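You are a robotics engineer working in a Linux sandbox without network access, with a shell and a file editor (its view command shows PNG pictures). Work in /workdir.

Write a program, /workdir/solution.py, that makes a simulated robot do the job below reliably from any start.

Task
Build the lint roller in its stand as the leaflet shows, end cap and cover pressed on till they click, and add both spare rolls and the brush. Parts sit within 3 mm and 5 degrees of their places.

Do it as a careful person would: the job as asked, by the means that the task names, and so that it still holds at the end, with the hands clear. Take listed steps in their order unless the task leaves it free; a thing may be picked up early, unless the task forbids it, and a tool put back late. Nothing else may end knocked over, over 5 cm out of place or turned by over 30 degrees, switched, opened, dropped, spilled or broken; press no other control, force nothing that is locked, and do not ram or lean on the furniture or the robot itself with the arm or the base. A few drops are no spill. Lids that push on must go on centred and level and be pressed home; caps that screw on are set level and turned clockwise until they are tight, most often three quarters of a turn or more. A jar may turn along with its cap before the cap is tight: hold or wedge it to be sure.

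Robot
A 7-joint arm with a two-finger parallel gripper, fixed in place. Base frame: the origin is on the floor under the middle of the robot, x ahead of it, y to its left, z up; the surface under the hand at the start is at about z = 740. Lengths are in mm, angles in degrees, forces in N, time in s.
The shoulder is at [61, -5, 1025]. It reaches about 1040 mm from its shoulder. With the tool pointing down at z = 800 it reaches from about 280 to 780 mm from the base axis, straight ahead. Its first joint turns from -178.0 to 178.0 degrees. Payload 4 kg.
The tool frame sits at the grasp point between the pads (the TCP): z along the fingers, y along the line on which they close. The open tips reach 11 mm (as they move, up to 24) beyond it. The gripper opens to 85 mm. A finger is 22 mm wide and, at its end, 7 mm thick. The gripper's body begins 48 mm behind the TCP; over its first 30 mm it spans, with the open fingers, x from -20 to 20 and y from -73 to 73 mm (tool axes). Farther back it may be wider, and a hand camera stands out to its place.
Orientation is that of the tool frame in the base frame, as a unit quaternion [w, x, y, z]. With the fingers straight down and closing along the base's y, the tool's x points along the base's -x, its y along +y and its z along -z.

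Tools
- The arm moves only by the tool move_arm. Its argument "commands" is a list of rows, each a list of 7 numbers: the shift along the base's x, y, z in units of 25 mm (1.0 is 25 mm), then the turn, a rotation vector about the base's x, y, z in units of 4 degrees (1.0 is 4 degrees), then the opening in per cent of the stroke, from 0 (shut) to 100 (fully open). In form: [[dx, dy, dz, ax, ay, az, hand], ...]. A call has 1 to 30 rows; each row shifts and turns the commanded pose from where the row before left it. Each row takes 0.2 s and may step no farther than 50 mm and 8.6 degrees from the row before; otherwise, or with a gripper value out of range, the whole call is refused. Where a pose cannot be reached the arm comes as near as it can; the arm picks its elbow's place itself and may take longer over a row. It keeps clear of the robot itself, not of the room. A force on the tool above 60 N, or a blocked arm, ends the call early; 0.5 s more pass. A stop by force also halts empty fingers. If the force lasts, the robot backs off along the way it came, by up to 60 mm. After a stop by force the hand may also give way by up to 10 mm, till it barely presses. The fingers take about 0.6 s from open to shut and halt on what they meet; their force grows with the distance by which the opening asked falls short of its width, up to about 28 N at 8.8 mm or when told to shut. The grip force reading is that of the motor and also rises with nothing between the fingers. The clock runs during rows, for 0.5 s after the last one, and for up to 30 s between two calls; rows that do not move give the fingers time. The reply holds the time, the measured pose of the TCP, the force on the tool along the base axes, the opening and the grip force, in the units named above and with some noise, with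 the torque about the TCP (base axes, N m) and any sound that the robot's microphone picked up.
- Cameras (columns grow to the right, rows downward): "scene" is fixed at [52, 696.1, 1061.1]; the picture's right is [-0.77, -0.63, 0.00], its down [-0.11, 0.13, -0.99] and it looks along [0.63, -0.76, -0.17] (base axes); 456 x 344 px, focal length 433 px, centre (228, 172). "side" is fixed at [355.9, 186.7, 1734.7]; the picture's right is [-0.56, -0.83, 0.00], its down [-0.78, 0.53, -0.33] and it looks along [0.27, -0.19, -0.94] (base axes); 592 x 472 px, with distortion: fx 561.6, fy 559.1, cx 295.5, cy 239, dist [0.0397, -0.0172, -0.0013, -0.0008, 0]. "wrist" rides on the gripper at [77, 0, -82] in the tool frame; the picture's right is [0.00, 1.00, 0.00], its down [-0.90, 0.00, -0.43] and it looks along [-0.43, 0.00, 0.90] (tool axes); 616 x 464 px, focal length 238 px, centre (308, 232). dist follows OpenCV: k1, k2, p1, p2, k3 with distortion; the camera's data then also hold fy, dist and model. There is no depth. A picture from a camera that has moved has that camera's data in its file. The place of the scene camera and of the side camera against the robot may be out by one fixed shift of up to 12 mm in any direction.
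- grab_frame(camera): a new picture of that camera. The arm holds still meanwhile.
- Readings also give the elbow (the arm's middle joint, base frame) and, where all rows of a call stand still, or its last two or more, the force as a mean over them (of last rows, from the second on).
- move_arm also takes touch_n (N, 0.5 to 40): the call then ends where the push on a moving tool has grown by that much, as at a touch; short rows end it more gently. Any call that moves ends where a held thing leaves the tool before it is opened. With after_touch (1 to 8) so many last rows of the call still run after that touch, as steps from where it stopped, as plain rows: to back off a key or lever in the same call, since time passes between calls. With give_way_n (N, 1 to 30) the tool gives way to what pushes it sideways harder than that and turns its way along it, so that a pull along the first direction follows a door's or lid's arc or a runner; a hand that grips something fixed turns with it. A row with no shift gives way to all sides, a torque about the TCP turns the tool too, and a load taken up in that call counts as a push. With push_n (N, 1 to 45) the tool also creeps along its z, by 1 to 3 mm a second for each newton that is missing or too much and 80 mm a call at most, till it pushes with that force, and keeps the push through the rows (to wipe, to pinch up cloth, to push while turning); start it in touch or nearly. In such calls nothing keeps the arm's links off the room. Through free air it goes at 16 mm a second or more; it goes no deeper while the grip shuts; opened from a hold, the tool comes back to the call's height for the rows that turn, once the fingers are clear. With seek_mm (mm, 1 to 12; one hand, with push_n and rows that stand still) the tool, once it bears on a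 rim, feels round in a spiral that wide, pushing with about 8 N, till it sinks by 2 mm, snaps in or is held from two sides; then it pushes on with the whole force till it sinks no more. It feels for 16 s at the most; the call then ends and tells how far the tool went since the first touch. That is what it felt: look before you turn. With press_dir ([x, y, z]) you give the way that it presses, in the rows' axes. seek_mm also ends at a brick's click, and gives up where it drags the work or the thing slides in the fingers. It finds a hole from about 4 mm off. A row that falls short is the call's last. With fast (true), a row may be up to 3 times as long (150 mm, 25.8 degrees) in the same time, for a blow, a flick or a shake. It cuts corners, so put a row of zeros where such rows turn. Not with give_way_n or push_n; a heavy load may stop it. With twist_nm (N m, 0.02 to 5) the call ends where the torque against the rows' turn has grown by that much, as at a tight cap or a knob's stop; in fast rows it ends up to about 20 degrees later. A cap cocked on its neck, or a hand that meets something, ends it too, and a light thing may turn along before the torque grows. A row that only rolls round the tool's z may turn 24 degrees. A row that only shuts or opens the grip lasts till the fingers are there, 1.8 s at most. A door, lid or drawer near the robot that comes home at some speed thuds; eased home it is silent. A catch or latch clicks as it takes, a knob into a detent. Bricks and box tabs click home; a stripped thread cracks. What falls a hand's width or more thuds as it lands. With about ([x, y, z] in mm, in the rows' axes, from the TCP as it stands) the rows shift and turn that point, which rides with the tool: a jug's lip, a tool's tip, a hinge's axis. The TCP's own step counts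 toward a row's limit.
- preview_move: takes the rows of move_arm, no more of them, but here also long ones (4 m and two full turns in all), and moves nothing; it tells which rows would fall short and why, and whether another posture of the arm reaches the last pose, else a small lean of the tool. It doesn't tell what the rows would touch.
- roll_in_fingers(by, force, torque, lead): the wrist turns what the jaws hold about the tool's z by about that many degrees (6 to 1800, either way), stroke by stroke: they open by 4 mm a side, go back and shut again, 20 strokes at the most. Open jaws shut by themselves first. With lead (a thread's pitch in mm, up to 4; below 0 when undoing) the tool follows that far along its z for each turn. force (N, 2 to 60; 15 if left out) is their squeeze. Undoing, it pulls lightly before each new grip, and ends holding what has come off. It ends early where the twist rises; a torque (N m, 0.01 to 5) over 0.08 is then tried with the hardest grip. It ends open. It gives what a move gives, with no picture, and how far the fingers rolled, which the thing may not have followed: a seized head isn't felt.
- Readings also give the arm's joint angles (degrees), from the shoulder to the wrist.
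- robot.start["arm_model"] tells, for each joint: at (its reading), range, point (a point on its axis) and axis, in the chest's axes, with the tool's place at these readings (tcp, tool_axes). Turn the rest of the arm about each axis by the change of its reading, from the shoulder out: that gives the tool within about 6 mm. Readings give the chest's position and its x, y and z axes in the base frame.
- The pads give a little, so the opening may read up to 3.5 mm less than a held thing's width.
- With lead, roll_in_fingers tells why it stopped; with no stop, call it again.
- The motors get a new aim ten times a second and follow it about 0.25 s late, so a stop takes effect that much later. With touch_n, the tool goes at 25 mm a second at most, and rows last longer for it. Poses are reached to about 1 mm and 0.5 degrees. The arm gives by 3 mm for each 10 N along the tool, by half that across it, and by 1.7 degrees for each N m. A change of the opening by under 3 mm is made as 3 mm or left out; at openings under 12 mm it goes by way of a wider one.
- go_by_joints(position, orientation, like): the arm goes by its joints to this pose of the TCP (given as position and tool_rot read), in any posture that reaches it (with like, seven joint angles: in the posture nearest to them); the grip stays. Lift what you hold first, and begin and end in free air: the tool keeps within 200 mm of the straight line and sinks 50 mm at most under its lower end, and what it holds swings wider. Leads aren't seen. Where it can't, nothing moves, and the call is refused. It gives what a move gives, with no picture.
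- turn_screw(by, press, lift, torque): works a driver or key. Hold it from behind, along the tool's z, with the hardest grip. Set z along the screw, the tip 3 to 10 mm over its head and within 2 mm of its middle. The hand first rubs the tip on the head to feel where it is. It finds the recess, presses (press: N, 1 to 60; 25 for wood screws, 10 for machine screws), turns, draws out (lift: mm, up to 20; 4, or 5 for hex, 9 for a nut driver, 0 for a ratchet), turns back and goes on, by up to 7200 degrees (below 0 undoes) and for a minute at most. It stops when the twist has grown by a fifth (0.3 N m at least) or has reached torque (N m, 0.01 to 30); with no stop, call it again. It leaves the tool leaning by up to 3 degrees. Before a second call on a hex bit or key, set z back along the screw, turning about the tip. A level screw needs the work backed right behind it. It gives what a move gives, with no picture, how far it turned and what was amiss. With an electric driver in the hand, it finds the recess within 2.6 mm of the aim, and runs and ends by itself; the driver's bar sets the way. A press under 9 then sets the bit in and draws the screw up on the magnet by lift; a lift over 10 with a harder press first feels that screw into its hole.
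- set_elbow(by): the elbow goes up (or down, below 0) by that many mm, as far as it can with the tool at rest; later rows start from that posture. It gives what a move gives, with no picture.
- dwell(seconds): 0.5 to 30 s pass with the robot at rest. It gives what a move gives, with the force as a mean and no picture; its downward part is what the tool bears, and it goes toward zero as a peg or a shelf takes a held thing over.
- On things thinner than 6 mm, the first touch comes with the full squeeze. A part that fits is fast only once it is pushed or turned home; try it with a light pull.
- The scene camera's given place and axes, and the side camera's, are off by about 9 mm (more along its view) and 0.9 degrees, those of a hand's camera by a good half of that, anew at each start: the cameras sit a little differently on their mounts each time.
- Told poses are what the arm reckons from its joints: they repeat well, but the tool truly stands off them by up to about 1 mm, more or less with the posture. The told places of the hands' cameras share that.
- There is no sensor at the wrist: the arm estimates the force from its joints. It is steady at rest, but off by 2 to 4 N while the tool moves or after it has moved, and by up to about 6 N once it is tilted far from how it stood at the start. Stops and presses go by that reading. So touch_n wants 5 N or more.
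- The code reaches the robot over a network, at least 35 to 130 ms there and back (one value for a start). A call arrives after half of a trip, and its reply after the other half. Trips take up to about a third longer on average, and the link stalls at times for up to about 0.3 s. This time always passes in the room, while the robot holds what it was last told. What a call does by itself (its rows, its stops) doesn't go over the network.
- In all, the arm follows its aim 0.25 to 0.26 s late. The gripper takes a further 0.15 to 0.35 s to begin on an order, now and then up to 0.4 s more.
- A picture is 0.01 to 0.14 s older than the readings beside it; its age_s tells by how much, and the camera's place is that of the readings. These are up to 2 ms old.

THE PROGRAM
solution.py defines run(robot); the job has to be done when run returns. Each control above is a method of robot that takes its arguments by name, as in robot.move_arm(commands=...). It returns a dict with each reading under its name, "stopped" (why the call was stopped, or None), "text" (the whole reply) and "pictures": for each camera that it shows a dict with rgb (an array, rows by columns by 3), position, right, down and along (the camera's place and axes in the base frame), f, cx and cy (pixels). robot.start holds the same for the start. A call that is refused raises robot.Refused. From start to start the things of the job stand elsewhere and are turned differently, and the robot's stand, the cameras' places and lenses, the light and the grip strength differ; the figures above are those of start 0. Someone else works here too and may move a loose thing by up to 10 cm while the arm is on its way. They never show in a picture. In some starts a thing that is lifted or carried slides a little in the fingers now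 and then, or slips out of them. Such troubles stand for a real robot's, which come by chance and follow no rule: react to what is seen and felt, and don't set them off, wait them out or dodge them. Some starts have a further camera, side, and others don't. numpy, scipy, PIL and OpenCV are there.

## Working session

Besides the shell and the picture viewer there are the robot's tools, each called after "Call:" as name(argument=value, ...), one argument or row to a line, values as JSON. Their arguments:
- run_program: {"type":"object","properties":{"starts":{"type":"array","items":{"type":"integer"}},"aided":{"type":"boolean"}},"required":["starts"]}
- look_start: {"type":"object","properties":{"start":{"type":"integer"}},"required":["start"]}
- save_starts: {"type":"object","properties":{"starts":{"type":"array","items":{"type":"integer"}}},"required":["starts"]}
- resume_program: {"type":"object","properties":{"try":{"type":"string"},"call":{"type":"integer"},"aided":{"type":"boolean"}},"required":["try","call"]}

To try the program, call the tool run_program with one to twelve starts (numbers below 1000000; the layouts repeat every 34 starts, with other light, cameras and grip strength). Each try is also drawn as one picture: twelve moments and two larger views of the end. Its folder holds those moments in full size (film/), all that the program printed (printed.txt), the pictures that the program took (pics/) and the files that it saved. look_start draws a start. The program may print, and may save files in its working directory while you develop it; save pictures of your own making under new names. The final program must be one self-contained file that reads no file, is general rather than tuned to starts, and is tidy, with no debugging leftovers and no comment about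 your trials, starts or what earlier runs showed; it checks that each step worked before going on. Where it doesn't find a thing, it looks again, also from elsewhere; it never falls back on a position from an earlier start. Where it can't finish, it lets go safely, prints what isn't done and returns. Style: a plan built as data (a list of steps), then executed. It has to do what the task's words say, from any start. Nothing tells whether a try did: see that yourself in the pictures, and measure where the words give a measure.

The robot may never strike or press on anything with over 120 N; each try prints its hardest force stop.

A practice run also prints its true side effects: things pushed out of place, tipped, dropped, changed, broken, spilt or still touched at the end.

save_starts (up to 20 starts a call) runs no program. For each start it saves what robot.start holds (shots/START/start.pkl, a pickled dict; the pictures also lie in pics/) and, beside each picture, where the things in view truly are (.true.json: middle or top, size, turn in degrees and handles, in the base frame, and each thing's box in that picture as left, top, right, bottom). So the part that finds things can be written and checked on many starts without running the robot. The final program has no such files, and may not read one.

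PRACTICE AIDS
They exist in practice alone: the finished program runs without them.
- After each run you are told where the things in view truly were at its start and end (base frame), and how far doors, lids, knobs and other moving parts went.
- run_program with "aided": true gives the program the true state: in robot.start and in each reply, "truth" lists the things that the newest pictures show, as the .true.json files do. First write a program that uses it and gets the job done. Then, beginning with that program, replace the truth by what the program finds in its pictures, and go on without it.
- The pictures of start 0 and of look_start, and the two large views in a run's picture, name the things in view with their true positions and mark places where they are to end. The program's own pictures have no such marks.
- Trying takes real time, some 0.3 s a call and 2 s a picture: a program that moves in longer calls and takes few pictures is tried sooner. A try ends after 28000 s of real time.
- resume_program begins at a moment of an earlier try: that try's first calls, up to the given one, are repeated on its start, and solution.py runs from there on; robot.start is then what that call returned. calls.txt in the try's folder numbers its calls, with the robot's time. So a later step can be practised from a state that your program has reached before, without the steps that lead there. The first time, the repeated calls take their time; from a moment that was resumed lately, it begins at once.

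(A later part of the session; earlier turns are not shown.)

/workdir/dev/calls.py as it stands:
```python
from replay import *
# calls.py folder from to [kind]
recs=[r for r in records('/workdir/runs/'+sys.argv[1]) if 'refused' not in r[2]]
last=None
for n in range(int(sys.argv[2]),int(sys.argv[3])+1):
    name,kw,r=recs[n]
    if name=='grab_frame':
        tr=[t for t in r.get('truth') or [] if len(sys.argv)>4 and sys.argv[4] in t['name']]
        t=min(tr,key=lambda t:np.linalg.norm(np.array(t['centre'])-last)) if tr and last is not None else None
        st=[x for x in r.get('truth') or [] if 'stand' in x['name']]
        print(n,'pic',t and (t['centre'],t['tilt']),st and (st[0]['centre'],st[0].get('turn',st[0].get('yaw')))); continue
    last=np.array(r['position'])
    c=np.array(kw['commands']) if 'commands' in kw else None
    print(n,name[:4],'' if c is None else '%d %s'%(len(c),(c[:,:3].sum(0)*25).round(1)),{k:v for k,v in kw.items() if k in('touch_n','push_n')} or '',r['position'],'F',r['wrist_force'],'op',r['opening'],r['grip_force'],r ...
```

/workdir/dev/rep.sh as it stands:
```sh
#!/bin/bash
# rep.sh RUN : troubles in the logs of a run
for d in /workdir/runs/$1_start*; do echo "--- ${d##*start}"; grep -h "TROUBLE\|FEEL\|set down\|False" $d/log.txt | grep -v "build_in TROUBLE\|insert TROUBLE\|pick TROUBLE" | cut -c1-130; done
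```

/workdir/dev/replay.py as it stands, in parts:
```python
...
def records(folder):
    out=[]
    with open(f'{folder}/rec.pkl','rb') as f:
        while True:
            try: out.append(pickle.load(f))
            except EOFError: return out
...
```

```bash
cd /workdir/dev; ./rep.sh 023; grep -h "picked roll" ../runs/023_*/log.txt | awk '{print $9,$10,$12}' | tr '\n' ';'; echo; grep -v "  measure" ../runs/023_start66/log.txt | grep -A16 "picked cover" | cut -c1-200
```

```text
--- 47
211 slide_in TROUBLE the part slipped out of the fingers
--- 49
 96 slid handle False [ 0.93 -0.16  5.45] [0.14 0.12 0.11] F [-0.2  0.5 11.1]  clicks 0 [-6. 37.  3. 82. -1. 51. -6.]
105 slid handle False [ 0.7  -0.57  5.42] [ 0.09 -0.46 -0.2 ] F [-1.3 -1.6 12. ]  clicks 0 [-6. 37.  4. 83. -1. 50. -6.]
114 slid handle False [ 1.17 -0.4   5.3 ] [-0.22 -0.3  -0.34] F [-1.2  0.4 11.9]  clicks 0 [-6. 37.  4. 83. -1. 50. -7.]
124 set down
289 set down
--- 51
--- 52
290 set down
403 slide_in TROUBLE the part slipped out of the fingers
--- 54
101 slide_in TROUBLE the part slipped out of the fingers
--- 55
200 measure TROUBLE the roll is not where it was
--- 58
166 measure_load TROUBLE the cover is not in the fingers as it was taken
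170 set down
295   FEEL [  0.5   2.1 -23.6] [ 0.32  0.43 -2.32] stopped in row 3: it sank and bears again, or is held from two sides; the comma
--- 60
--- 62
162   FEEL [-1.2  4.4 -1.1] [-0.39 -0.46 -0.17] 
163 slid cover False [ 0.56  4.89 99.05] [-0.04 -0.68 -0.47] F [ 0.3 -1.3  7.4]  clicks 1 [-38.  53. -50.  69. -11.  50.  75.]
171   FEEL [-5.2  1.7 -0.4] [-0.47 -0.33 -0.42] 
172 slid cover False [-3.92  2.1  99.24] [-0.52 -0.45 -0.41] F [ 1.5 -2.3  7.4]  clicks 1 [-39.  52. -50.  70. -11.  49.  76.]
180   FEEL [-5.3  1.1 -0.8] [-0.59 -0.64 -0.09] 
181 slid cover False [-4.17  1.42 99.22] [-0.23 -0.83 -0.1 ] F [ 2.7 -2.1  6.7]  clicks 1 [-37.  51. -48.  69. -10.  51.  74.]
189 set down
--- 63
189 measure TROUBLE the roll is not where it was
288   FEEL [ -0.2   2.7 -23.5] [-1.47 -0.08 -1.13] stopped in row 3: it sank and bears again, or is held from two sides; the comma
--- 66
201 press_home TROUBLE the cover did not click
250 press_home TROUBLE the cover did not click
301 press_home TROUBLE the cover did not click
351 press_home TROUBLE the cover did not click
402 press_home TROUBLE the cover did not click
453 press_home TROUBLE the cover did not click
503 press_home TROUBLE the cover did not click
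505 == step 4 False 511s
--- 67
 93 slide_in TROUBLE the part slipped out of the fingers
221 slide_in TROUBLE the part slipped out of the fingers
43.6 4.5 42.5;44.0 3.2 42.9;43.6 3.8 42.0;44.1 3.5 42.5;44.1 4.1 42.5;43.1 4.1 42.0;43.1 1.9 42.3;43.8 5.1 42.0;43.0 2.5 42.0;43.8 4.2 42.0;44.0 4.5 42.0;44.0 2.7 42.0;43.2 1.9 42.0;43.6 3.7 42.0;43.3 4.6 42.0;42.9 2.8 42.2;43.3 3.6 42.0;44.5 2.8 43.7;44.5 3.0 43.8;43.1 4.0 42.2;44.4 2.4 43.6;43.7 1.1 43.0;44.4 3.0 43.2;44.0 3.0 42.8;43.5 2.6 42.5;44.0 3.1 43.0;43.2 3.1 42.0;42.9 1.8 42.0;43.2 2.6 42.0;44.0 3.3 43.2;43.5 3.7 42.0;44.0 2.9 43.2;44.4 3.7 43.3;42.3 4.4 42.0;43.5 2.8 42.9;43.5 2.5 43.1;
161 picked cover cost 10 tilt 2 op 54.4 18.5 ask 51.0 [ 25.  57. -10.  54.  10.  72.  37.]
166   load cover [-0.01  0.01 -1.77] [-0.   -1.22  0.  ]  -> m 0.65 0.44 0.72 est-true [-1.2   2.38  0.65] tilt 0/1.2
166   build [0. 0. 0.] [0. 0. 0.] m 0.00 0.00 0.00 tip [0. 0. 0.] off [-0.14  0.06 -0.13] m 0.00 0.00 0.00
171   load cover [0. 0. 0.] [0. 0. 0.]  -> m 0.63 0.36 0.63 est-true [-1.62  2.25  0.72] tilt 1/0.1
171   build [0. 0. 0.] [0. 0. 0.] m 0.00 0.00 0.00 tip [0. 0. 0.] off [-0.14  0.06 -0.13] m 0.00 0.00 0.00
172 slid cover True [0.37 0.48 1.92] [ 0.12 -0.06  0.03] F [-3.2  1.1  1.3]  clicks 1 [ -8.  62.   0. 104.  -6. -76.   1.]
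175   build [0. 0. 0.] [0. 0. 0.] m 0.00 0.00 0.00 tip [0. 0. 0.] off [-0.14  0.06 -0.13] m 0.04 0.14 0.63
175   confirm cover True m 0.64 0.12 0.42 est-true [-1.99  1.5  -0.48] tilt 0/0.0
175   build [0. 0. 0.] [0. 0. 0.] m 0.00 0.00 0.00 tip [0. 0. 0.] off [-0.14  0.06 -0.13] m 0.04 0.14 0.63
201 press_home TROUBLE the cover did not click
228   build [ 0.54 -0.77 -0.01] [-0.   -0.    0.11] m 5.52 0.99 0.86 tip [ 1.21 -0.28 -0.01] off [ 0.14 -0.55 -0.14] m 1.70 0.80 0.83
228 survey 11 level 740.7 5 stan(777,-52,0) leaf(959,-86,29) roll(649,-68,0) roll(695,-240,0) brus(662,-155,0)
250 press_home TROUBLE the cover did not click
277   build [-0.27  0.32 -0.  ] [ 0.   -0.   -0.01] m 5.50 0.99 0.84 tip [ 0.58  0.14 -0.01] off [-0.26 -1.33 -0.14] m 1.70 0.78 0.81
277 survey 11 level 740.7 5 stan(777,-51,0) leaf(957,-82,29) roll(695,-240,0) roll(649,-68,0) brus(662,-154,0)
301 press_home TROUBLE the cover did not click
328   build [ 0.08 -0.06  0.04] [ 0.   -0.    0.01] m 5.51 0.99 0.84 tip [ 0.21 -0.45  0.04] off [-0.67 -1.33 -0.14] m 1.68 0.77 0.82
```

```bash
cd /workdir/dev; python3 calls.py 023_start66 168 201 cover | cut -c1-170; python3 - <<'E'
from replay import *
recs=[r for r in records('/workdir/runs/023_start66') if 'refused' not in r[2]]
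print([(i,r[0],r[2].get('heard')) for i,r in enumerate(recs) if r[2].get('heard') or 'snap' in r[2].get('text','') or 'heard' in r[2].get('text','')])
print(recs[173][2]['text']); print(recs[175][2]['text'])
for n in (175,203,205,207,209,211):
  print([t for t in recs[n][2].get('truth') or [] if 'cover' in t['name'] or 'cap' in t['name']])
E
```

```text
168 move 1 [ 0.7 -1.4 -0. ]  [799.4, -143.1, 1013.8] F [-3.0, 2.0, -3.4] op 54.4 18.3  
169 move 1 [-0.2  1.3  0.2]  [799.4, -141.1, 1013.7] F [-2.7, 1.6, -4.4] op 54.4 18.2  
170 move 6 [ -0.    0.  -23.7] {'touch_n': 6} [799.2, -141.3, 990.6] F [-2.5, 1.2, -2.3] op 54.4 18.5  
171 pic ([803.0, -144.0, 968.0], 1) ([776.0, -52.0, 767.0], 106.0)
172 move 22 [ -0.    0.  -85.6] {'touch_n': 8} [799.6, -141.3, 908.9] F [-3.2, 1.1, 1.3] op 54.4 18.3  
173 move 1 [0. 0. 0.]  [799.5, -141.1, 909.1] F [-2.4, 1.4, -3.7] op 72.4 0.1  
174 move 5 [-81.5  20.9  85.5]  [718.0, -120.0, 990.3] F [-1.2, 1.6, -4.2] op 72.4 0.0  
175 pic ([804.0, -144.0, 886.0], 0) ([776.0, -52.0, 767.0], 106.0)
176 move 1 [0. 0. 0.]  [718.2, -120.4, 989.9] F [-1.1, 1.5, -4.2] op 0.0 28.0  
177 go_b   [717.7, -120.0, 1038.9] F [-1.9, 0.8, -3.5] op 0.0 28.0  
178 go_b   [860.2, -129.3, 975.9] F [-1.5, -0.2, -2.3] op 0.0 27.3  
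179 go_b   [799.4, -142.1, 1045.6] F [-0.6, -0.3, -1.2] op 0.0 27.5  
180 go_b   [799.3, -141.5, 996.2] F [-1.6, -0.5, -1.0] op 0.0 27.6  
181 move 1 [  0.2  -0.4 -20.5]  [800.3, -142.2, 975.7] F [-0.8, 0.0, -1.3] op 0.0 27.9  
182 move 1 [-0.8  0.3 -0. ]  [799.4, -141.4, 975.5] F [-0.7, -0.2, -0.9] op 0.0 27.4  
183 move 1 [ 0.1 -0.5  0.2]  [798.8, -142.4, 975.9] F [-0.7, -0.4, -1.6] op 0.0 27.2  
184 move 11 [  0.   0. -20.] {'touch_n': 6} [799.7, -142.2, 966.3] F [-1.0, 0.1, -0.6] op 0.0 27.8  stopped in row 10: the force on the tool changed by as much 
185 move 1 [-0.2  0.3 -2.5]  [799.0, -142.2, 966.4] F [-0.1, 0.5, 2.1] op 0.0 28.8  
186 move 1 [ 0.5  0.3 -2.5]  [799.8, -142.1, 966.0] F [-0.8, 1.1, 4.6] op 0.0 29.0  
187 move 1 [-0.3  0.2 -2.5]  [800.2, -141.6, 965.9] F [-0.9, 1.1, 7.2] op 0.0 29.0  
188 move 1 [-0.7 -0.3 -2.5]  [800.2, -141.9, 965.9] F [-1.1, 0.8, 9.5] op 0.0 29.1  
189 move 1 [-0.7 -0.  -2.5]  [799.6, -141.7, 965.8] F [-0.5, -0.2, 10.5] op 0.0 28.5  
190 move 1 [-0.1 -0.2 -2.5]  [799.1, -142.3, 965.9] F [-1.8, 0.7, 13.6] op 0.0 29.0  
191 move 1 [ 0.4  0.4 -2.5]  [800.6, -142.1, 965.8] F [-2.2, 0.1, 14.9] op 0.0 29.1  
192 move 1 [-1.1  0.2 -2.5]  [799.1, -142.0, 964.6] F [-0.5, 0.5, 16.1] op 0.0 28.9  
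193 move 1 [ 0.4  0.1 -2.5]  [800.2, -142.0, 964.7] F [-1.5, -0.7, 18.5] op 0.0 28.5  
194 move 1 [-0.7  0.1 -2.5]  [800.3, -142.3, 964.7] F [-1.5, -0.7, 21.3] op 0.0 29.0  
195 move 1 [-0.8  0.4 -2.5]  [799.8, -141.7, 964.7] F [-1.8, -0.6, 23.7] op 0.0 28.7  
196 move 1 [-0.3 -0.2 -2.5]  [799.9, -141.8, 964.6] F [-1.9, -0.1, 25.8] op 0.0 29.0  
197 move 1 [-0.4 -0.1 -2.5]  [800.1, -142.5, 964.6] F [-2.0, -0.2, 27.2] op 0.0 28.6  
198 move 1 [-0.6  0.6 -2.5]  [799.8, -141.7, 964.6] F [-1.2, 0.0, 30.3] op 0.0 29.2  
199 move 1 [-0.3 -0.2 -2.5]  [800.1, -142.3, 965.1] F [-1.3, 1.4, 1.7] op 0.0 29.2  stopped in row 1: the arm was blocked; the commanded pose is
200 move 8 [ 4.2 -1.5 37.5]  [804.6, -143.5, 1001.1] F [-0.7, 1.0, -1.5] op 0.0 27.2  
201 move 5 [-26.6   6.5 116.8]  [777.9, -137.4, 1117.9] F [-0.4, -0.1, -1.8] op 0.0 27.7  
[(145, 'move_arm', 'snap')]
clock: 241.1
position: [799.5, -141.1, 909.1]
tool_rot: [0.087, 0.707, -0.09, 0.696]
wrist_force: [-2.4, 1.4, -3.7]
mean force: [-2.48, 1.31, -3.46]
moment: [-0.28, -0.6, -0.21]
opening: 72.4
grip_force: 0.1
joint angles: [-8.3, 62.3, 0.3, 104.4, -6.2, -75.9, 1.0]
elbow: [428.2, -58.9, 1220.0]
joints allow a turn about the tool's z of: [290.0, -300.0]
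chest position: [-0.0, 0.0, 1024.8]
chest axes: [[1.0, 0.0, 0.0], [0.0, 1.0, 0.0], [0.0, 0.0, 1.0]]
taken
[{'name': 'end cap', 'centre': [802.0, -143.0, 923.0], 'size': [38.0, 38.0, 16.0], 'yaw': 14.0, 'tilt': 0, 'foot_top_z': [915.0, 931.0]}, {'name': 'roller cover', 'centre': [804.0, -144.0, 886.0], 'size': [55.0, 55.0, 106.0], 'yaw': 165.0, 'tilt': 0, 'foot_top_z': [833.0, 939.0]}]
[{'name': 'end cap', 'centre': [802.0, -143.0, 923.0], 'size': [38.0, 38.0, 16.0], 'yaw': 14.0, 'tilt': 0, 'foot_top_z': [915.0, 931.0]}, {'name': 'roller cover', 'centre': [804.0, -144.0, 885.0], 'size': [55.0, 55.0, 106.0], 'yaw': 165.0, 'tilt': 0, 'foot_top_z': [832.0, 938.0]}]
[{'name': 'end cap', 'centre': [802.0, -143.0, 923.0], 'size': [38.0, 38.0, 16.0], 'yaw': 14.0, 'tilt': 0, 'foot_top_z': [915.0, 931.0]}, {'name': 'roller cover', 'centre': [804.0, -144.0, 885.0], 'size': [55.0, 55.0, 106.0], 'yaw': 165.0, 'tilt': 0, 'foot_top_z': [832.0, 938.0]}]
[{'name': 'end cap', 'centre': [802.0, -143.0, 923.0], 'size': [38.0, 38.0, 16.0], 'yaw': 14.0, 'tilt': 0, 'foot_top_z': [915.0, 931.0]}, {'name': 'roller cover', 'centre': [804.0, -144.0, 885.0], 'size': [55.0, 55.0, 106.0], 'yaw': 165.0, 'tilt': 0, 'foot_top_z': [832.0, 938.0]}]
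[{'name': 'end cap', 'centre': [802.0, -143.0, 923.0], 'size': [38.0, 38.0, 16.0], 'yaw': 14.0, 'tilt': 0, 'foot_top_z': [915.0, 931.0]}, {'name': 'roller cover', 'centre': [804.0, -144.0, 885.0], 'size': [55.0, 55.0, 106.0], 'yaw': 165.0, 'tilt': 0, 'foot_top_z': [832.0, 938.0]}]
[{'name': 'end cap', 'centre': [802.0, -143.0, 923.0], 'size': [38.0, 38.0, 16.0], 'yaw': 14.0, 'tilt': 0, 'foot_top_z': [915.0, 931.0]}, {'name': 'roller cover', 'centre': [804.0, -144.0, 885.0], 'size': [55.0, 55.0, 106.0], 'yaw': 165.0, 'tilt': 0, 'foot_top_z': [832.0, 938.0]}]
```

```bash
cd /workdir; ls; wc -l src/*.py
```

```text
dev
m_scene0.png
m_scene1.png
m_scene2.png
m_side0.png
m_side1.png
m_side2.png
m_wrist0.png
m_wrist1.png
m_wrist2.png
pics
runs
shots
solution.py
src
start0
summ.py
summ.txt
summ2.py
v.png
v1.png
  291 src/a_geometry.py
  201 src/b_pictures.py
  144 src/c_arm.py
  253 src/d_seeing.py
  192 src/e_bench.py
  184 src/f_planning.py
  238 src/g_job.py
 1503 total
```

```bash
cd /workdir; cat src/g_job.py
```

```text
# ---------------------------------------------------------------- the job

class Builder:
    """Carries out the steps of the plan, and checks each of them."""

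    ATTEMPTS = 7

    def __init__(self, robot):
        self.arm = Arm(robot)
        self.bench = Bench(self.arm)
        self.planner = Planner(self.arm, self.bench)
        self.load = self.in_hand = self.origin = None
        self.informed, self.wary = False, True

    def achieve(self, number, step):
        """Does one step, looking again and starting over where it goes wrong. Tells whether it is done."""
        clicks = self.arm.clicks
        for attempt in range(self.ATTEMPTS):
            self.wary = attempt < 2
            try:
                if not self.informed:
                    self.bench.survey()
                    self.informed = True
                if len(self.bench.built) == number:
                    self.build_in(step)
                if step.click and self.arm.clicks == clicks:
                    self.press_home(self.bench.built[number])
                return True
            except Trouble as trouble:
                print(f'{step.text}: {trouble}')
                self.informed = False
                self.let_go()
        return False

    def build_in(self, step):
        """Takes the step's part to its seat, by way of a free spot if it cannot be gripped well where it is.

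        A cap or cover that does not go on is tried the other way round.
        """
        for _ in range(6):
            parts = self.bench.next_for(step)
            if not parts:
                raise Trouble(f'no {step.kind} is to be seen')
            plans = [(*self.planner.build_in(part, step), part) for part in parts]
            _, pick, place, part = min(plans, key=lambda plan: plan[0])
            if not pick:
                _, pick, place = self.planner.park(part)
                if not pick:
                    raise Trouble(f'the {step.kind} cannot be taken where it is')
                self.pick(part, pick)
                self.set_down(place)
                continue
            self.pick(part, pick)
            if self.insert(step, place):
                return
            if part.kind not in ('cap', 'cover'):
                break
            self.set_down(self.origin)
            part.T = flipped(part).T
        raise Trouble(f'the {step.kind} does not go in')

    # ------------------------------------------------------------ taking and leaving

    def pick(self, part, station):
        arm, bench, grip = self.arm, self.bench, station.grip
        on_part = inv(part.T) @ station.tool
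        self.planner.travel(station.clear)
        arm.grip(grip.opening)
        view = bench.look()
        bench.measure(part, view)
        if self.wary:
            bench.check(view)
        tool = part.T @ on_part
        arm.move(moved(tool, NEAR * way_out(tool)))
        bench.measure(part, bench.look())
        tool = part.T @ on_part
        if not arm.move(tool, pace=4, touch_n=8) and arm.miss(tool) > 4:
            raise Trouble('the hand met something on its way')
        arm.settle(tool)
        bench.measure(part, bench.look())
        off = (inv(arm.T) @ part.T @ on_part)[:3, 3]
        if np.linalg.norm(off) > 6:
            raise Trouble(f'the {part.kind} has shifted')
        if part.kind == 'roll':
            arm.grip_lightly(HOLDS['roll'][1], ROLL_SQUEEZE)
        else:
            arm.grip(HOLDS[part.kind][1])
        if not -7 < arm.opening - grip.width < 3:
            raise Trouble(f'the fingers did not close on the {part.kind}')
        self.load, self.in_hand, self.origin = part, shift(off[0], 0, off[2]) @ inv(grip.T), station._replace(tool=arm.T)
        arm.holding = True
        arm.step(LIFT * UP)

    def carry(self, posture):
        self.load.T = self.arm.T @ self.in_hand
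        self.planner.travel(posture, self.load)

    def measure_load(self, view):
        """Measures how the part sits in the fingers. Tells how far it has slid up between the pads."""
        part = self.load
        others = [thing for thing in self.bench.things if thing is not part]
        jaws = view.tool @ np.diag([1, (view.opening + 0.5) / ROLL_WIDTH if part.kind == 'roll' else 1, 1, 1])

        def rate(T):
            return match(Thing(part.kind, jaws @ T), [view], others)

        def fit(across, along, pivot):
            guess = Thing(part.kind, jaws @ turn('y', pivot) @ shift(across) @ self.in_hand @ shift(z=along))
            refine([guess], [view], others, (0.5, 0.05, 0.5, 0.01, 1, 0.01), view.tool, (8, 5, 3, 2))
            T = inv(jaws) @ guess.T
            return rate(T).edges - 0.003 * np.linalg.norm([across, along, pivot]), T

        before = self.in_hand
        fits = [(rate(before).edges + 0.08, before), fit(0, 0, 0)]
        if max(edges for edges, _ in fits) < 0.65:
            far = itertools.starmap(fit, itertools.product((-4, 0, 4), (-10, -5, 0, 5, 10), (-16, -8, 0, 8, 16)))
            fits += [(edges - 0.15, T) for edges, T in far]
        self.in_hand = max(fits, key=lambda pair: pair[0])[1]
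        part.T = view.tool @ self.in_hand
        _, colour, edges = rate(self.in_hand)
        if edges < 0.25 or (colour < 0.2 and part.kind != 'cover'):
            raise Trouble(f'the {part.kind} is not in the fingers as it was taken')
        return (inv(before) @ self.in_hand)[2, 3]

    def release(self):
        arm, self.load = self.arm, None
        arm.holding = False
        arm.grip(min(arm.opening + PLAY, STROKE))
        arm.step(STAND_OFF * way_out(arm.T))

    def set_down(self, station):
        part = self.load
        self.carry(station.raised)
        with suppress(Trouble):
            self.measure_load(self.bench.look())
        tool = station.tool @ inv(station.grip.T) @ inv(self.in_hand)
        self.arm.move(moved(tool, 25 * UP))
        self.arm.move(moved(tool, -1 * UP), pace=3, touch_n=6)
        part.T = station.tool @ inv(station.grip.T)
        self.release()

    def let_go(self):
        """Puts back what the hand holds, and draws it away from everything."""
        arm = self.arm
        with suppress(Trouble):
            if self.load and arm.holding:
                arm.step(20 * UP)
                self.set_down(self.origin)
                return
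        with suppress(Trouble):
            if self.load and arm.holding:
                arm.step((self.bench.level - arm.T[2, 3]) * UP, pace=5, touch_n=6)
        self.release()

    # ------------------------------------------------------------ building in

    def insert(self, step, station):
        """Puts the held part in its seat and checks it there. Gives False, still holding it, if it does not go in."""
        arm, bench, part = self.arm, self.bench, self.load
        taken = self.in_hand
        self.carry(station.raised)
        for attempt in range(3):
            view = bench.look()
            self.measure_load(view)
            bench.measure_build([view])
            if self.wary:
                bench.check(view, part)
            seat = bench.seat(step)
            tool, axis = seat @ turn('z', station.spin) @ inv(self.in_hand), seat[:3, 2]
            if self.slide_in(step, tool, axis):
                break
            arm.move(moved(tool, (step.entry + HOVER) * axis), pace=10)
            if attempt == 2 or np.linalg.norm((self.in_hand - taken)[:3, 3]) > 10:
                return False
        self.release()
        view, part.T = bench.look(), seat
        bench.measure_build([view])
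        bench.loose.remove(part)
        if not bench.confirm(step, [view]):
            raise Trouble(f'the {part.kind} is not in its seat')
        bench.measure_build([view])
        return True

    def slide_in(self, step, tool, axis):
        """Lowers the part along the axis to where the tool pose seats it. Tells whether it got there."""
        arm = self.arm

        def lower(height, touch):
            arm.step((height - (arm.T - tool)[:3, 3] @ axis) * axis, pace=4, touch_n=touch)
            return (arm.T - tool)[:3, 3] @ axis

        arm.settle(moved(tool, (step.entry + 8) * axis))
        inside = max(step.entry - 16, 1)
        if lower(inside, 6) > inside + 4 and lower(inside, 8) > inside + 4:
            arm.feel(-axis)
        view = self.bench.look()
        tool = moved(tool, -self.measure_load(view) * axis)
        self.bench.measure_build([view])
        if (arm.T - tool)[:3, 3] @ axis > inside + 6:
            return False
        return lower(-2, 8) < 5 or lower(-2, 14) < 5

    def press_home(self, part):
        """Presses on the top of a part with the shut finger tips until it clicks."""
        arm = self.arm
        edges = [(tilt, shift(z=part.length + 12) @ turn('y', -tilt) @ DOWNWARD @ shift(min(tilt, 8), 0, -finger_tip(0)))
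                 for tilt in (0, 12, 24, 36)]
        others = [thing for thing in self.bench.things if thing is not part]
        stations = [self.planner.stations(part, [part.T], Grip(T, 0, 0, tilt / 2), 20, others, arm.q) for tilt, T in edges]
        if not any(stations):
            raise Trouble(f'the top of the {part.kind} is out of reach')
        station = min(filter(None, stations), key=lambda station: station.cost + station.grip.cost)
        arm.grip(0)
        self.planner.travel(station.raised)
        arm.settle(station.tool)
        clicks, rest = arm.clicks, arm.force
        arm.step(-20 * UP, pace=2, touch_n=6)
        pushed = np.zeros(3)
        while arm.clicks == clicks and (arm.force - rest)[2] < 50 and pushed[2] > -55 and 'blocked' not in arm.stopped:
            by = np.r_[(station.tool - arm.T)[:2, 3], -2.5]
            arm.step(by)
            pushed += by
        arm.step(-pushed, pace=5)
        arm.step(STAND_OFF * way_out(arm.T))
        if arm.clicks == clicks:
            raise Trouble(f'the {part.kind} did not click')
        self.bench.measure_build([self.bench.look()])


def run(robot):
    builder = Builder(robot)
    for number, step in enumerate(PLAN):
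        if not builder.achieve(number, step):
            print('Not done:', '; '.join(step.text for step in PLAN[number:]))
            return
    print('The lint roller is built.')
```

```bash
cd /workdir; cat src/a_geometry.py src/c_arm.py
```

```text
import copy
import itertools
from collections import namedtuple
from contextlib import suppress
from dataclasses import dataclass

import cv2
import numpy as np
from scipy import ndimage
from scipy.spatial.transform import Rotation

TABLE = 740.0
UP = np.array([0.0, 0.0, 1.0])
DOWNWARD = np.diag([1.0, -1.0, -1.0, 1.0])
inv = np.linalg.inv


class Trouble(Exception):
    """A step went wrong in a way that a fresh look and another attempt may mend."""


# ---------------------------------------------------------------- the plan
# The steps of the leaflet. seat: where the part's lower end comes to rest, in the axes of what it goes on.
# entry: how far above that it first meets the post or the hole. click: it has to be pressed home.

Step = namedtuple('Step', 'text kind on seat entry click')
PLAN = [
    Step('handle into the socket', 'handle', 'stand', (-95, 0, 14), 31, False),
    Step('spool onto the shaft', 'spool', 'handle', (0, 0, 78), 92, False),
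    Step('roll onto the spool', 'roll', 'handle', (0, 0, 78), 92, False),
    Step('end cap pressed onto the shaft', 'cap', 'handle', (0, 0, 161), 9, True),
    Step('cover pressed over the roll', 'cover', 'handle', (0, 0, 78), 99, True),
    Step('spare roll onto the first peg', 'roll', 'stand', (-22, 0, 14), 40, False),
    Step('spare roll onto the second peg', 'roll', 'stand', (43, 0, 14), 40, False),
    Step('brush head down into the slot', 'brush', 'stand', (104.3, 0, 14), 24, False),
]


# ---------------------------------------------------------------- poses

def pose(p=(0, 0, 0), R=np.eye(3)):
    T = np.eye(4)
    T[:3, :3], T[:3, 3] = R, p
    return T


def shift(x=0.0, y=0.0, z=0.0):
    return pose((x, y, z))


def turn(axis, degrees):
    return pose(R=Rotation.from_euler(axis, degrees, degrees=True).as_matrix())


def twist(v):
    return pose(v[:3], Rotation.from_rotvec(v[3:], degrees=True).as_matrix())


def apply(T, points):
    return np.asarray(points, float) @ T[:3, :3].T + T[:3, 3]


def moved(T, by):
    """The pose (or poses) T, shifted along the base axes."""
    T = np.array(T)
    T[..., :3, 3] += by
    return T


def rotation_between(A, B):
    """Rotation vector, in degrees and base axes, that turns pose A into pose B."""
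    return Rotation.from_matrix(B[:3, :3] @ A[:3, :3].T).as_rotvec(degrees=True)


def unit(v):
    return v / (np.linalg.norm(v, axis=-1, keepdims=True) + 1e-12)


def ramp(x, low, high):
    return np.clip((x - low) / (high - low), 0, 1)


def lean_of(T):
    """Angle between a pose's z axis and the vertical."""
    return np.degrees(np.arccos(np.clip(T[2, 2], -1, 1)))


# ---------------------------------------------------------------- shapes
# A shape is a list of prisms: rounded rectangles about (x, 0), drawn up from z0 to z1.

Prism = namedtuple('Prism', 'x half z0 z1 bore')


def tube(radius, z0, z1, bore=None, x=0.0):
    return Prism(x, (radius,) * 3, z0, z1, bore and (bore,) * 3)


def block(half, z0, z1, bore=None, x=0.0):
    return Prism(x, half, z0, z1, bore)


def flat_distance(x, y, half):
    hx, hy, corner = half
    a, b = np.abs(x) - hx + corner, np.abs(y) - hy + corner
    return np.hypot(np.maximum(a, 0), np.maximum(b, 0)) + np.minimum(np.maximum(a, b), 0) - corner


def distance_to(shape, points):
    """Signed distance from points to the shape, with its bores taken as filled."""
    best = np.inf
    for s in shape:
        a = flat_distance(points[..., 0] - s.x, points[..., 1], s.half)
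        b = np.maximum(s.z0 - points[..., 2], points[..., 2] - s.z1)
        best = np.minimum(best, np.hypot(np.maximum(a, 0), np.maximum(b, 0)) + np.minimum(np.maximum(a, b), 0))
    return best


def outline(half, spacing=3.0):
    """Points round a rounded rectangle, and the outward normals there."""
    hx, hy, corner = half
    count = 4 * int(corner * np.pi / 2 / spacing + 1.5) if corner > 1 else 0
    angle = (np.arange(count) + 0.5) * 2 * np.pi / max(count, 1)
    normals = [np.c_[np.cos(angle), np.sin(angle)]]
    points = [np.sign(normals[0]) * [hx - corner, hy - corner] + corner * normals[0]]
    for axis, (along, across) in enumerate([(hx - corner, hy), (hy - corner, hx)]):
        count = min(int(2 * along / spacing), 30)
        for side in (1, -1):
            edge = np.c_[(2 * np.arange(count) + 1 - count) / max(count, 1) * along, np.full(count, side * across)]
            points.append(np.roll(edge, axis, 1))
            normals.append(np.roll(np.tile([0.0, side], (count, 1)), axis, 1))
    return np.vstack(points), np.vstack(normals)


def contour(shape, eye):
    """Points and tangents on all the rims of a shape and on its flanks as seen from eye."""
    points, tangents = [], []
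    for s in shape:
        for half in filter(None, (s.half, s.bore)):
            P, N = outline(half)
            for z in (s.z0, s.z1):
                points.append(np.c_[P + [s.x, 0], np.full(len(P), z)])
                tangents.append(np.c_[-N[:, 1], N[:, 0], np.zeros(len(P))])
        hx, hy, corner = s.half
        e = eye[:2] - [s.x, 0]
        if flat_distance(*e, s.half) < 1:
            continue
        centres = np.array([[1, 1], [1, -1], [-1, 1], [-1, -1]]) * [hx - corner, hy - corner]
        bearing = np.arctan2(*(e - centres).T[::-1])
        spread = np.arccos(corner / np.linalg.norm(e - centres, axis=1))
        count = int((s.z1 - s.z0) / 3) + 1
        z = s.z0 + (s.z1 - s.z0) * (np.arange(count) + 0.5) / count
        for side in (1, -1):
            touch = centres + corner * np.c_[np.cos(bearing + side * spread), np.sin(bearing + side * spread)]
            ray = touch - e
            flank = touch[np.argmin(side * np.arctan2(e[1] * ray[:, 0] - e[0] * ray[:, 1], -ray @ e))]
            points.append(np.c_[np.tile(flank + [s.x, 0], (count, 1)), z])
            tangents.append(np.tile(UP, (count, 1)))
    return np.vstack(points), np.vstack(tangents)


def blocked(shape, points, eye):
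    """Which of the lines of sight from eye to the points pass through the shape."""
    ray = eye - points
    rise = np.where(np.abs(ray[:, 2]) < 1e-6, 1e-6, ray[:, 2])
    run = np.maximum((ray[:, :2] ** 2).sum(1), 1e-6)
    hit = np.zeros(len(points), bool)
    for s in shape:
        low, high = (s.z0 + 0.15 - points[:, 2]) / rise, (s.z1 - 0.15 - points[:, 2]) / rise
        nearest = (([s.x, 0] - points[:, :2]) * ray[:, :2]).sum(1) / run
        span = np.hypot(*s.half[:2]) / np.sqrt(run)
        t0 = np.maximum(np.maximum(np.minimum(low, high), nearest - span), 0)
        t1 = np.minimum(np.minimum(np.maximum(low, high), nearest + span), 1)
        k = np.flatnonzero(t1 > t0)
        t = t0[k, None] + (t1 - t0)[k, None] * np.linspace(0, 1, 12)
        x, y = points[k, :1] + t * ray[k, :1] - s.x, points[k, 1:2] + t * ray[k, 1:2]
        inside = flat_distance(x, y, s.half) < -0.15
        if s.bore:
            inside &= flat_distance(x, y, s.bore) > 0.15
        hit[k] |= inside.any(1)
    return hit


def skin(shape, spacing, offset=0.0):
    """Points spread over the side walls of a shape, or so far outside them."""
    points = []
    for s in shape:
        rim = outline(np.maximum(np.add(s.half, offset), 0.1), spacing)[0] + [s.x, 0]
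        rise = max(offset, (s.z0 - s.z1) / 2)
        for z in np.linspace(s.z0 - rise, s.z1 + rise, int((s.z1 - s.z0) / spacing) + 2):
            points.append(np.c_[rim, np.full(len(rim), z)])
    return np.vstack(points)


# ---------------------------------------------------------------- the kit
# Every part has its origin in the middle of its lower end, and z up, as it stands when built in.

ROLL_WIDTH = 45.8
SHAPES = {
    'leaflet': [block((210, 1, 0.5), 0, 303)],
    'stand': [block((135, 42, 20.5), 0, 12), tube(20, 12, 44.5, 12.2, x=-95), tube(15, 12, 51, x=-22),
              tube(15, 12, 51, x=43), block((14.7, 27.7, 0.5), 12, 37.5, (10.5, 22.5, 0.3), x=104.3)],
    'handle': [tube(11.2, 0.3, 73.3), tube(27.8, 73.3, 77.7), tube(5.9, 77.7, 169)],
    'roll': [tube(ROLL_WIDTH / 2, 0.3, 79.3, 15.5)],
    'spool': [tube(15, 0.3, 81.3, 6.2)],
    'brush': [block((10, 22, 3), 0, 59.3), block((7.2, 10.8, 4), 59.3, 108.5)],
    'cap': [tube(18.8, 0.3, 15.4)],
    'cover': [tube(27.3, 0, 105.6)],
}
COLOURS = dict(leaflet='pale', stand='pale', handle='teal', roll='cream', spool='pale', brush='dark', cap='teal',
               cover='clear')
ROUND = {'handle', 'roll', 'spool', 'cap', 'cover'}
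# The ways in which each thing can rest on the bench, as turns from upright.
RESTS = {
    'leaflet': [('x', 29)], 'stand': [('y', 0)], 'handle': [('y', 0), ('y', 77), ('y', 103.5)],
    'roll': [('y', 0), ('y', 90)], 'spool': [('y', 0), ('y', 90)], 'brush': [('y', 0), ('y', 90), ('x', 90)],
    'cap': [('y', 0), ('y', 90)], 'cover': [('y', 90), ('y', 0)],
}


@dataclass(eq=False)
class Thing:
    kind: str
    T: np.ndarray

    @property
    def shape(self):
        return SHAPES[self.kind]

    @property
    def length(self):
        return max(s.z1 for s in self.shape)

    @property
    def middle(self):
        return apply(self.T, UP * self.length / 2)

    @property
    def radius(self):
        return np.hypot(self.length / 2, max(abs(s.x) + np.hypot(*s.half[:2]) for s in self.shape))

    def skin(self, spacing, offset=0.0):
        return apply(self.T, skin(self.shape, spacing, offset))

    def distance(self, points):
        return distance_to(self.shape, apply(inv(self.T), points))

    def overlaps(self, other):
        return min(other.distance(self.skin(12, -4)).min(), self.distance(other.skin(12, -4)).min()) < 0


def at_rest(kind, rest, yaw=0.0, spot=(0, 0, 0)):
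    """A thing that rests on a surface, with its middle over the spot."""
    thing = Thing(kind, turn('z', yaw) @ turn(*rest))
    thing.T = moved(thing.T, spot - np.r_[thing.middle[:2], thing.skin(6)[:, 2].min() - thing.shape[0].z0])
    return thing


# ---------------------------------------------------------------- the hand

STROKE = 85.0


def finger_tip(opening):
    """How far the finger tips reach beyond the TCP."""
    return np.sqrt(57.5 ** 2 - (opening / 2 - 5.7) ** 2) - 33.0


def finger_balls(opening):
    """Balls (x, y, z, radius in tool axes) round the pads and round the links behind them."""
    tip, inner = finger_tip(opening), opening / 2
    knuckle = np.array([inner + 7.5, tip - 44.5])
    heel = knuckle + [18, -6.5]
    crank = np.array([55.2, -63.5]) + np.array([6.9, -23.8]) * opening / STROKE
    pads = [(x, inner + 3.8, tip - 3.8 - 7.5 * k, 3.8) for x in (-7.3, 0, 7.3) for k in range(5)]
    links = [(x, inner + 9.5, tip - z, 5) for x in (-3, 3) for z in (12, 20, 28)]
    for t in np.linspace(0, 1, 6):
        links += [(x, *(knuckle + t * ([13.2, -77.5] - knuckle)), 6.5) for x in (-13, 0, 13)]
        links += [(x, *(heel + t * (crank - heel)), 7.5) for x in (-7, 7)]
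    links += [(x, *(knuckle + heel) / 2, 7) for x in (-7, 7)]
    return [np.vstack([balls, np.array(balls) * [1, -1, 1, 1]]) for balls in (pads, links)]


PALM_BALLS = np.array([(x, y, -64, 14) for x in (-6, 6) for y in (-14, 0, 14)]
                      + [(0, y, -88, 22) for y in (-28, 0, 28)], float)
WRIST_BALLS = np.array([(0, 0, -z, 40) for z in (120, 145, 170, 195)] + [(0, 0, -z, 48) for z in (225, 255, 285, 315)]
                       + [(-40, y, z, 15) for y in (-6, 6) for z in (-95, -118)]
                       + [(82, 0, -100, 26), (55, 0, -115, 15)] + [(58, y, -150, 28) for y in (-22, 0, 22)], float)


def hand_balls(opening):
    return np.vstack([*finger_balls(opening), PALM_BALLS, WRIST_BALLS])


# ---------------------------------------------------------------- the arm

class Chain:
    """The arm's kinematics, for many postures at once."""

    def __init__(self, start):
        model = start['arm_model']
        chest = pose(start['chest position'], np.transpose(start['chest axes']))
        self.at, self.limits = np.array(model['at'], float), np.array(model['range'], float) + [5, -5]
        self.points, self.axes = apply(chest, model['point']), unit(model['axis'] @ chest[:3, :3].T)
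        self.tool = chest @ pose(model['tcp'], np.transpose(model['tool_axes']))
        self.cross = np.cross(np.eye(3), self.axes[:, None])
        self.shoulder = self.points[1]

    def forward(self, q):
        """Tool poses, and a point and the axis of each joint."""
        angle = np.radians(q - self.at)[..., None, None]
        turns = np.eye(3) + np.sin(angle) * self.cross + (1 - np.cos(angle)) * (self.cross @ self.cross)
        T = np.tile(np.eye(4), (len(q), 1, 1))
        R, t = T[:, :3, :3], T[:, :3, 3]
        points, axes = np.empty((2, len(q), 7, 3))
        for j in range(7):
            points[:, j], axes[:, j] = R @ self.points[j] + t, R @ self.axes[j]
            R[:] = R @ turns[:, j]
            t[:] = points[:, j] - R @ self.points[j]
        return T @ self.tool, points, axes

    def postures(self, goals):
        """Elbow-up postures for the goals from several ways of holding the wrist, and their shortfalls."""
        seeds = np.array([(0, 35, 0, 75, 0, bend, roll) for bend in (55, -45) for roll in (-115, 0, 115)], float)
        q = np.tile(seeds, (len(goals), 1, 1))
        q[:, :, 0] = self.bearing(goals[:, :3, 3] - 300 * goals[:, :3, 2])[:, None]
        q, short = self.solve(np.repeat(goals, len(seeds), 0), q.reshape(-1, 7), 30)
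        return q.reshape(len(goals), -1, 7), short.reshape(len(goals), -1)

    def lifted(self, q, lift, pull):
        """A posture near q with the tool higher up, and drawn in by pull or as far as the arm's length demands."""
        T, joints, _ = self.forward(q[None])
        wrist = joints[0, 5] + lift * UP - self.shoulder
        length = np.linalg.norm(joints[0, [3, 5]] - joints[0, [1, 3]], axis=1).sum() - 20
        inward = max(pull, np.hypot(*wrist[:2]) - np.sqrt(max(length ** 2 - wrist[2] ** 2, 0)))
        return self.solve(moved(T, lift * UP - inward * unit(wrist * [1, 1, 0])), q)[0][0]

    def bearing(self, points):
        return np.degrees(np.arctan2(points[..., 1] - self.shoulder[1], points[..., 0] - self.shoulder[0]))

    def solve(self, goals, q, rounds=25):
        """Postures near q that reach the goals, and by how many mm they fall short."""
        q = np.array(np.broadcast_to(q, (len(goals), 7)))
        for _ in range(rounds):
            T, points, axes = self.forward(q)
            turned = Rotation.from_matrix(goals[:, :3, :3] @ T[:, :3, :3].transpose(0, 2, 1)).as_rotvec()
            error = np.c_[(goals[:, :3, 3] - T[:, :3, 3]) / 300, turned]
            J = np.concatenate([np.cross(axes, T[:, None, :3, 3] - points) / 300, axes], 2)
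            step = np.degrees(J @ np.linalg.solve(J.transpose(0, 2, 1) @ J + 1e-3 * np.eye(6), error[..., None]))[..., 0]
            q = np.clip(q + step / np.maximum(np.abs(step).max(1, keepdims=True) / 25, 1), *self.limits.T)
        return q, np.linalg.norm(error, axis=1) * 300


class Arm:
    """The robot's controls in terms of poses. Every move is reckoned from the measured pose."""

    def __init__(self, robot):
        self.robot, self.chain, self.lens = robot, Chain(robot.start), Lens()
        self.width, self.clicks, self.holding = STROKE, 0, False
        self.note(robot.start)

    def note(self, reply):
        w, x, y, z = reply['tool_rot']
        self.T = pose(reply['position'], Rotation.from_quat([x, y, z, w]).as_matrix())
        self.q, self.opening = np.array(reply['joint angles'], float), reply['opening']
        self.force, self.squeeze = np.array(reply['wrist_force'], float), reply['grip_force']
        self.stopped = reply['stopped'] or ''
        self.clicks += any(sound in str(reply.get('heard')) for sound in ('snap', 'click'))
        if self.holding and 'left the tool' in self.stopped:
            self.holding = False
            raise Trouble('the part slipped out of the fingers')

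    def step(self, by, turned=np.zeros(3), pace=25.0, **options):
        """Shifts and turns the tool at pace mm a row. Tells whether it went all the way."""
        count = int(max(np.linalg.norm(by) / pace, np.linalg.norm(turned) / 5)) + 1
        row = [*map(float, np.r_[by / 25, turned / 4] / count), float(min(100 * self.width / STROKE, 100))]
        for done in range(0, count, 30):
            self.note(self.robot.move_arm(commands=[row] * min(30, count - done), **options))
            if self.stopped:
                return False
        return True

    def move(self, goal, **options):
        return self.step(goal[:3, 3] - self.T[:3, 3], rotation_between(self.T, goal), **options)

    def settle(self, goal):
        """Moves to a pose in free air and takes out what error is left."""
        for _ in range(3):
            if self.miss(goal) > 0.35 and not self.move(goal):
                raise Trouble('the hand met something on its way')
        if self.miss(goal) > 3:
            raise Trouble('the arm falls short of a pose')

    def miss(self, goal):
        return max(np.linalg.norm(goal[:3, 3] - self.T[:3, 3]), 1.5 * np.linalg.norm(rotation_between(self.T, goal)))

    def grip(self, width):
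        self.width = width
        self.step(np.zeros(3))

    def grip_lightly(self, width, force):
        """Grips a soft thing, and grips again wider or tighter until the squeeze is near the force."""
        self.grip(width)
        for _ in range(4):
            if abs(self.squeeze - force) < 1.2:
                return
            width += np.clip((self.squeeze - force) / 2.4, -1.2, 1.2)
            self.grip(width + 8)
            self.grip(width)

    def feel(self, down):
        """Feels round for the way in, and slides on into it."""
        self.note(self.robot.move_arm(commands=[[0.0] * 6 + [100 * self.width / STROKE]] * 3, push_n=8, seek_mm=5,
                                      press_dir=down.tolist()))

    def swing(self, q, splits=2):
        """Goes to a posture by the joints, in pieces short enough to keep to the straight way between postures."""
        pieces = int(np.abs(q - self.q).max() / 75) + 1
        for posture in np.linspace(self.q, q, pieces + 1)[1:]:
            T = self.chain.forward(posture[None])[0][0]
            x, y, z, w = Rotation.from_matrix(T[:3, :3]).as_quat().tolist()
            try:
                self.note(self.robot.go_by_joints(position=T[:3, 3].tolist(), orientation=[w, x, y, z],
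                                                  like=posture.tolist()))
            except self.robot.Refused:
                if not splits:
                    raise Trouble('the arm finds no way to a posture') from None
                self.swing((self.q + posture) / 2, splits - 1)
                self.swing(posture, splits - 1)
            if self.stopped:
                raise Trouble('the arm met something on its way')

    def picture(self):
        picture = self.robot.grab_frame(camera='wrist')['pictures']['wrist']
        self.lens.note(self.T, picture)
        return View(picture, self.lens, self.opening)
```

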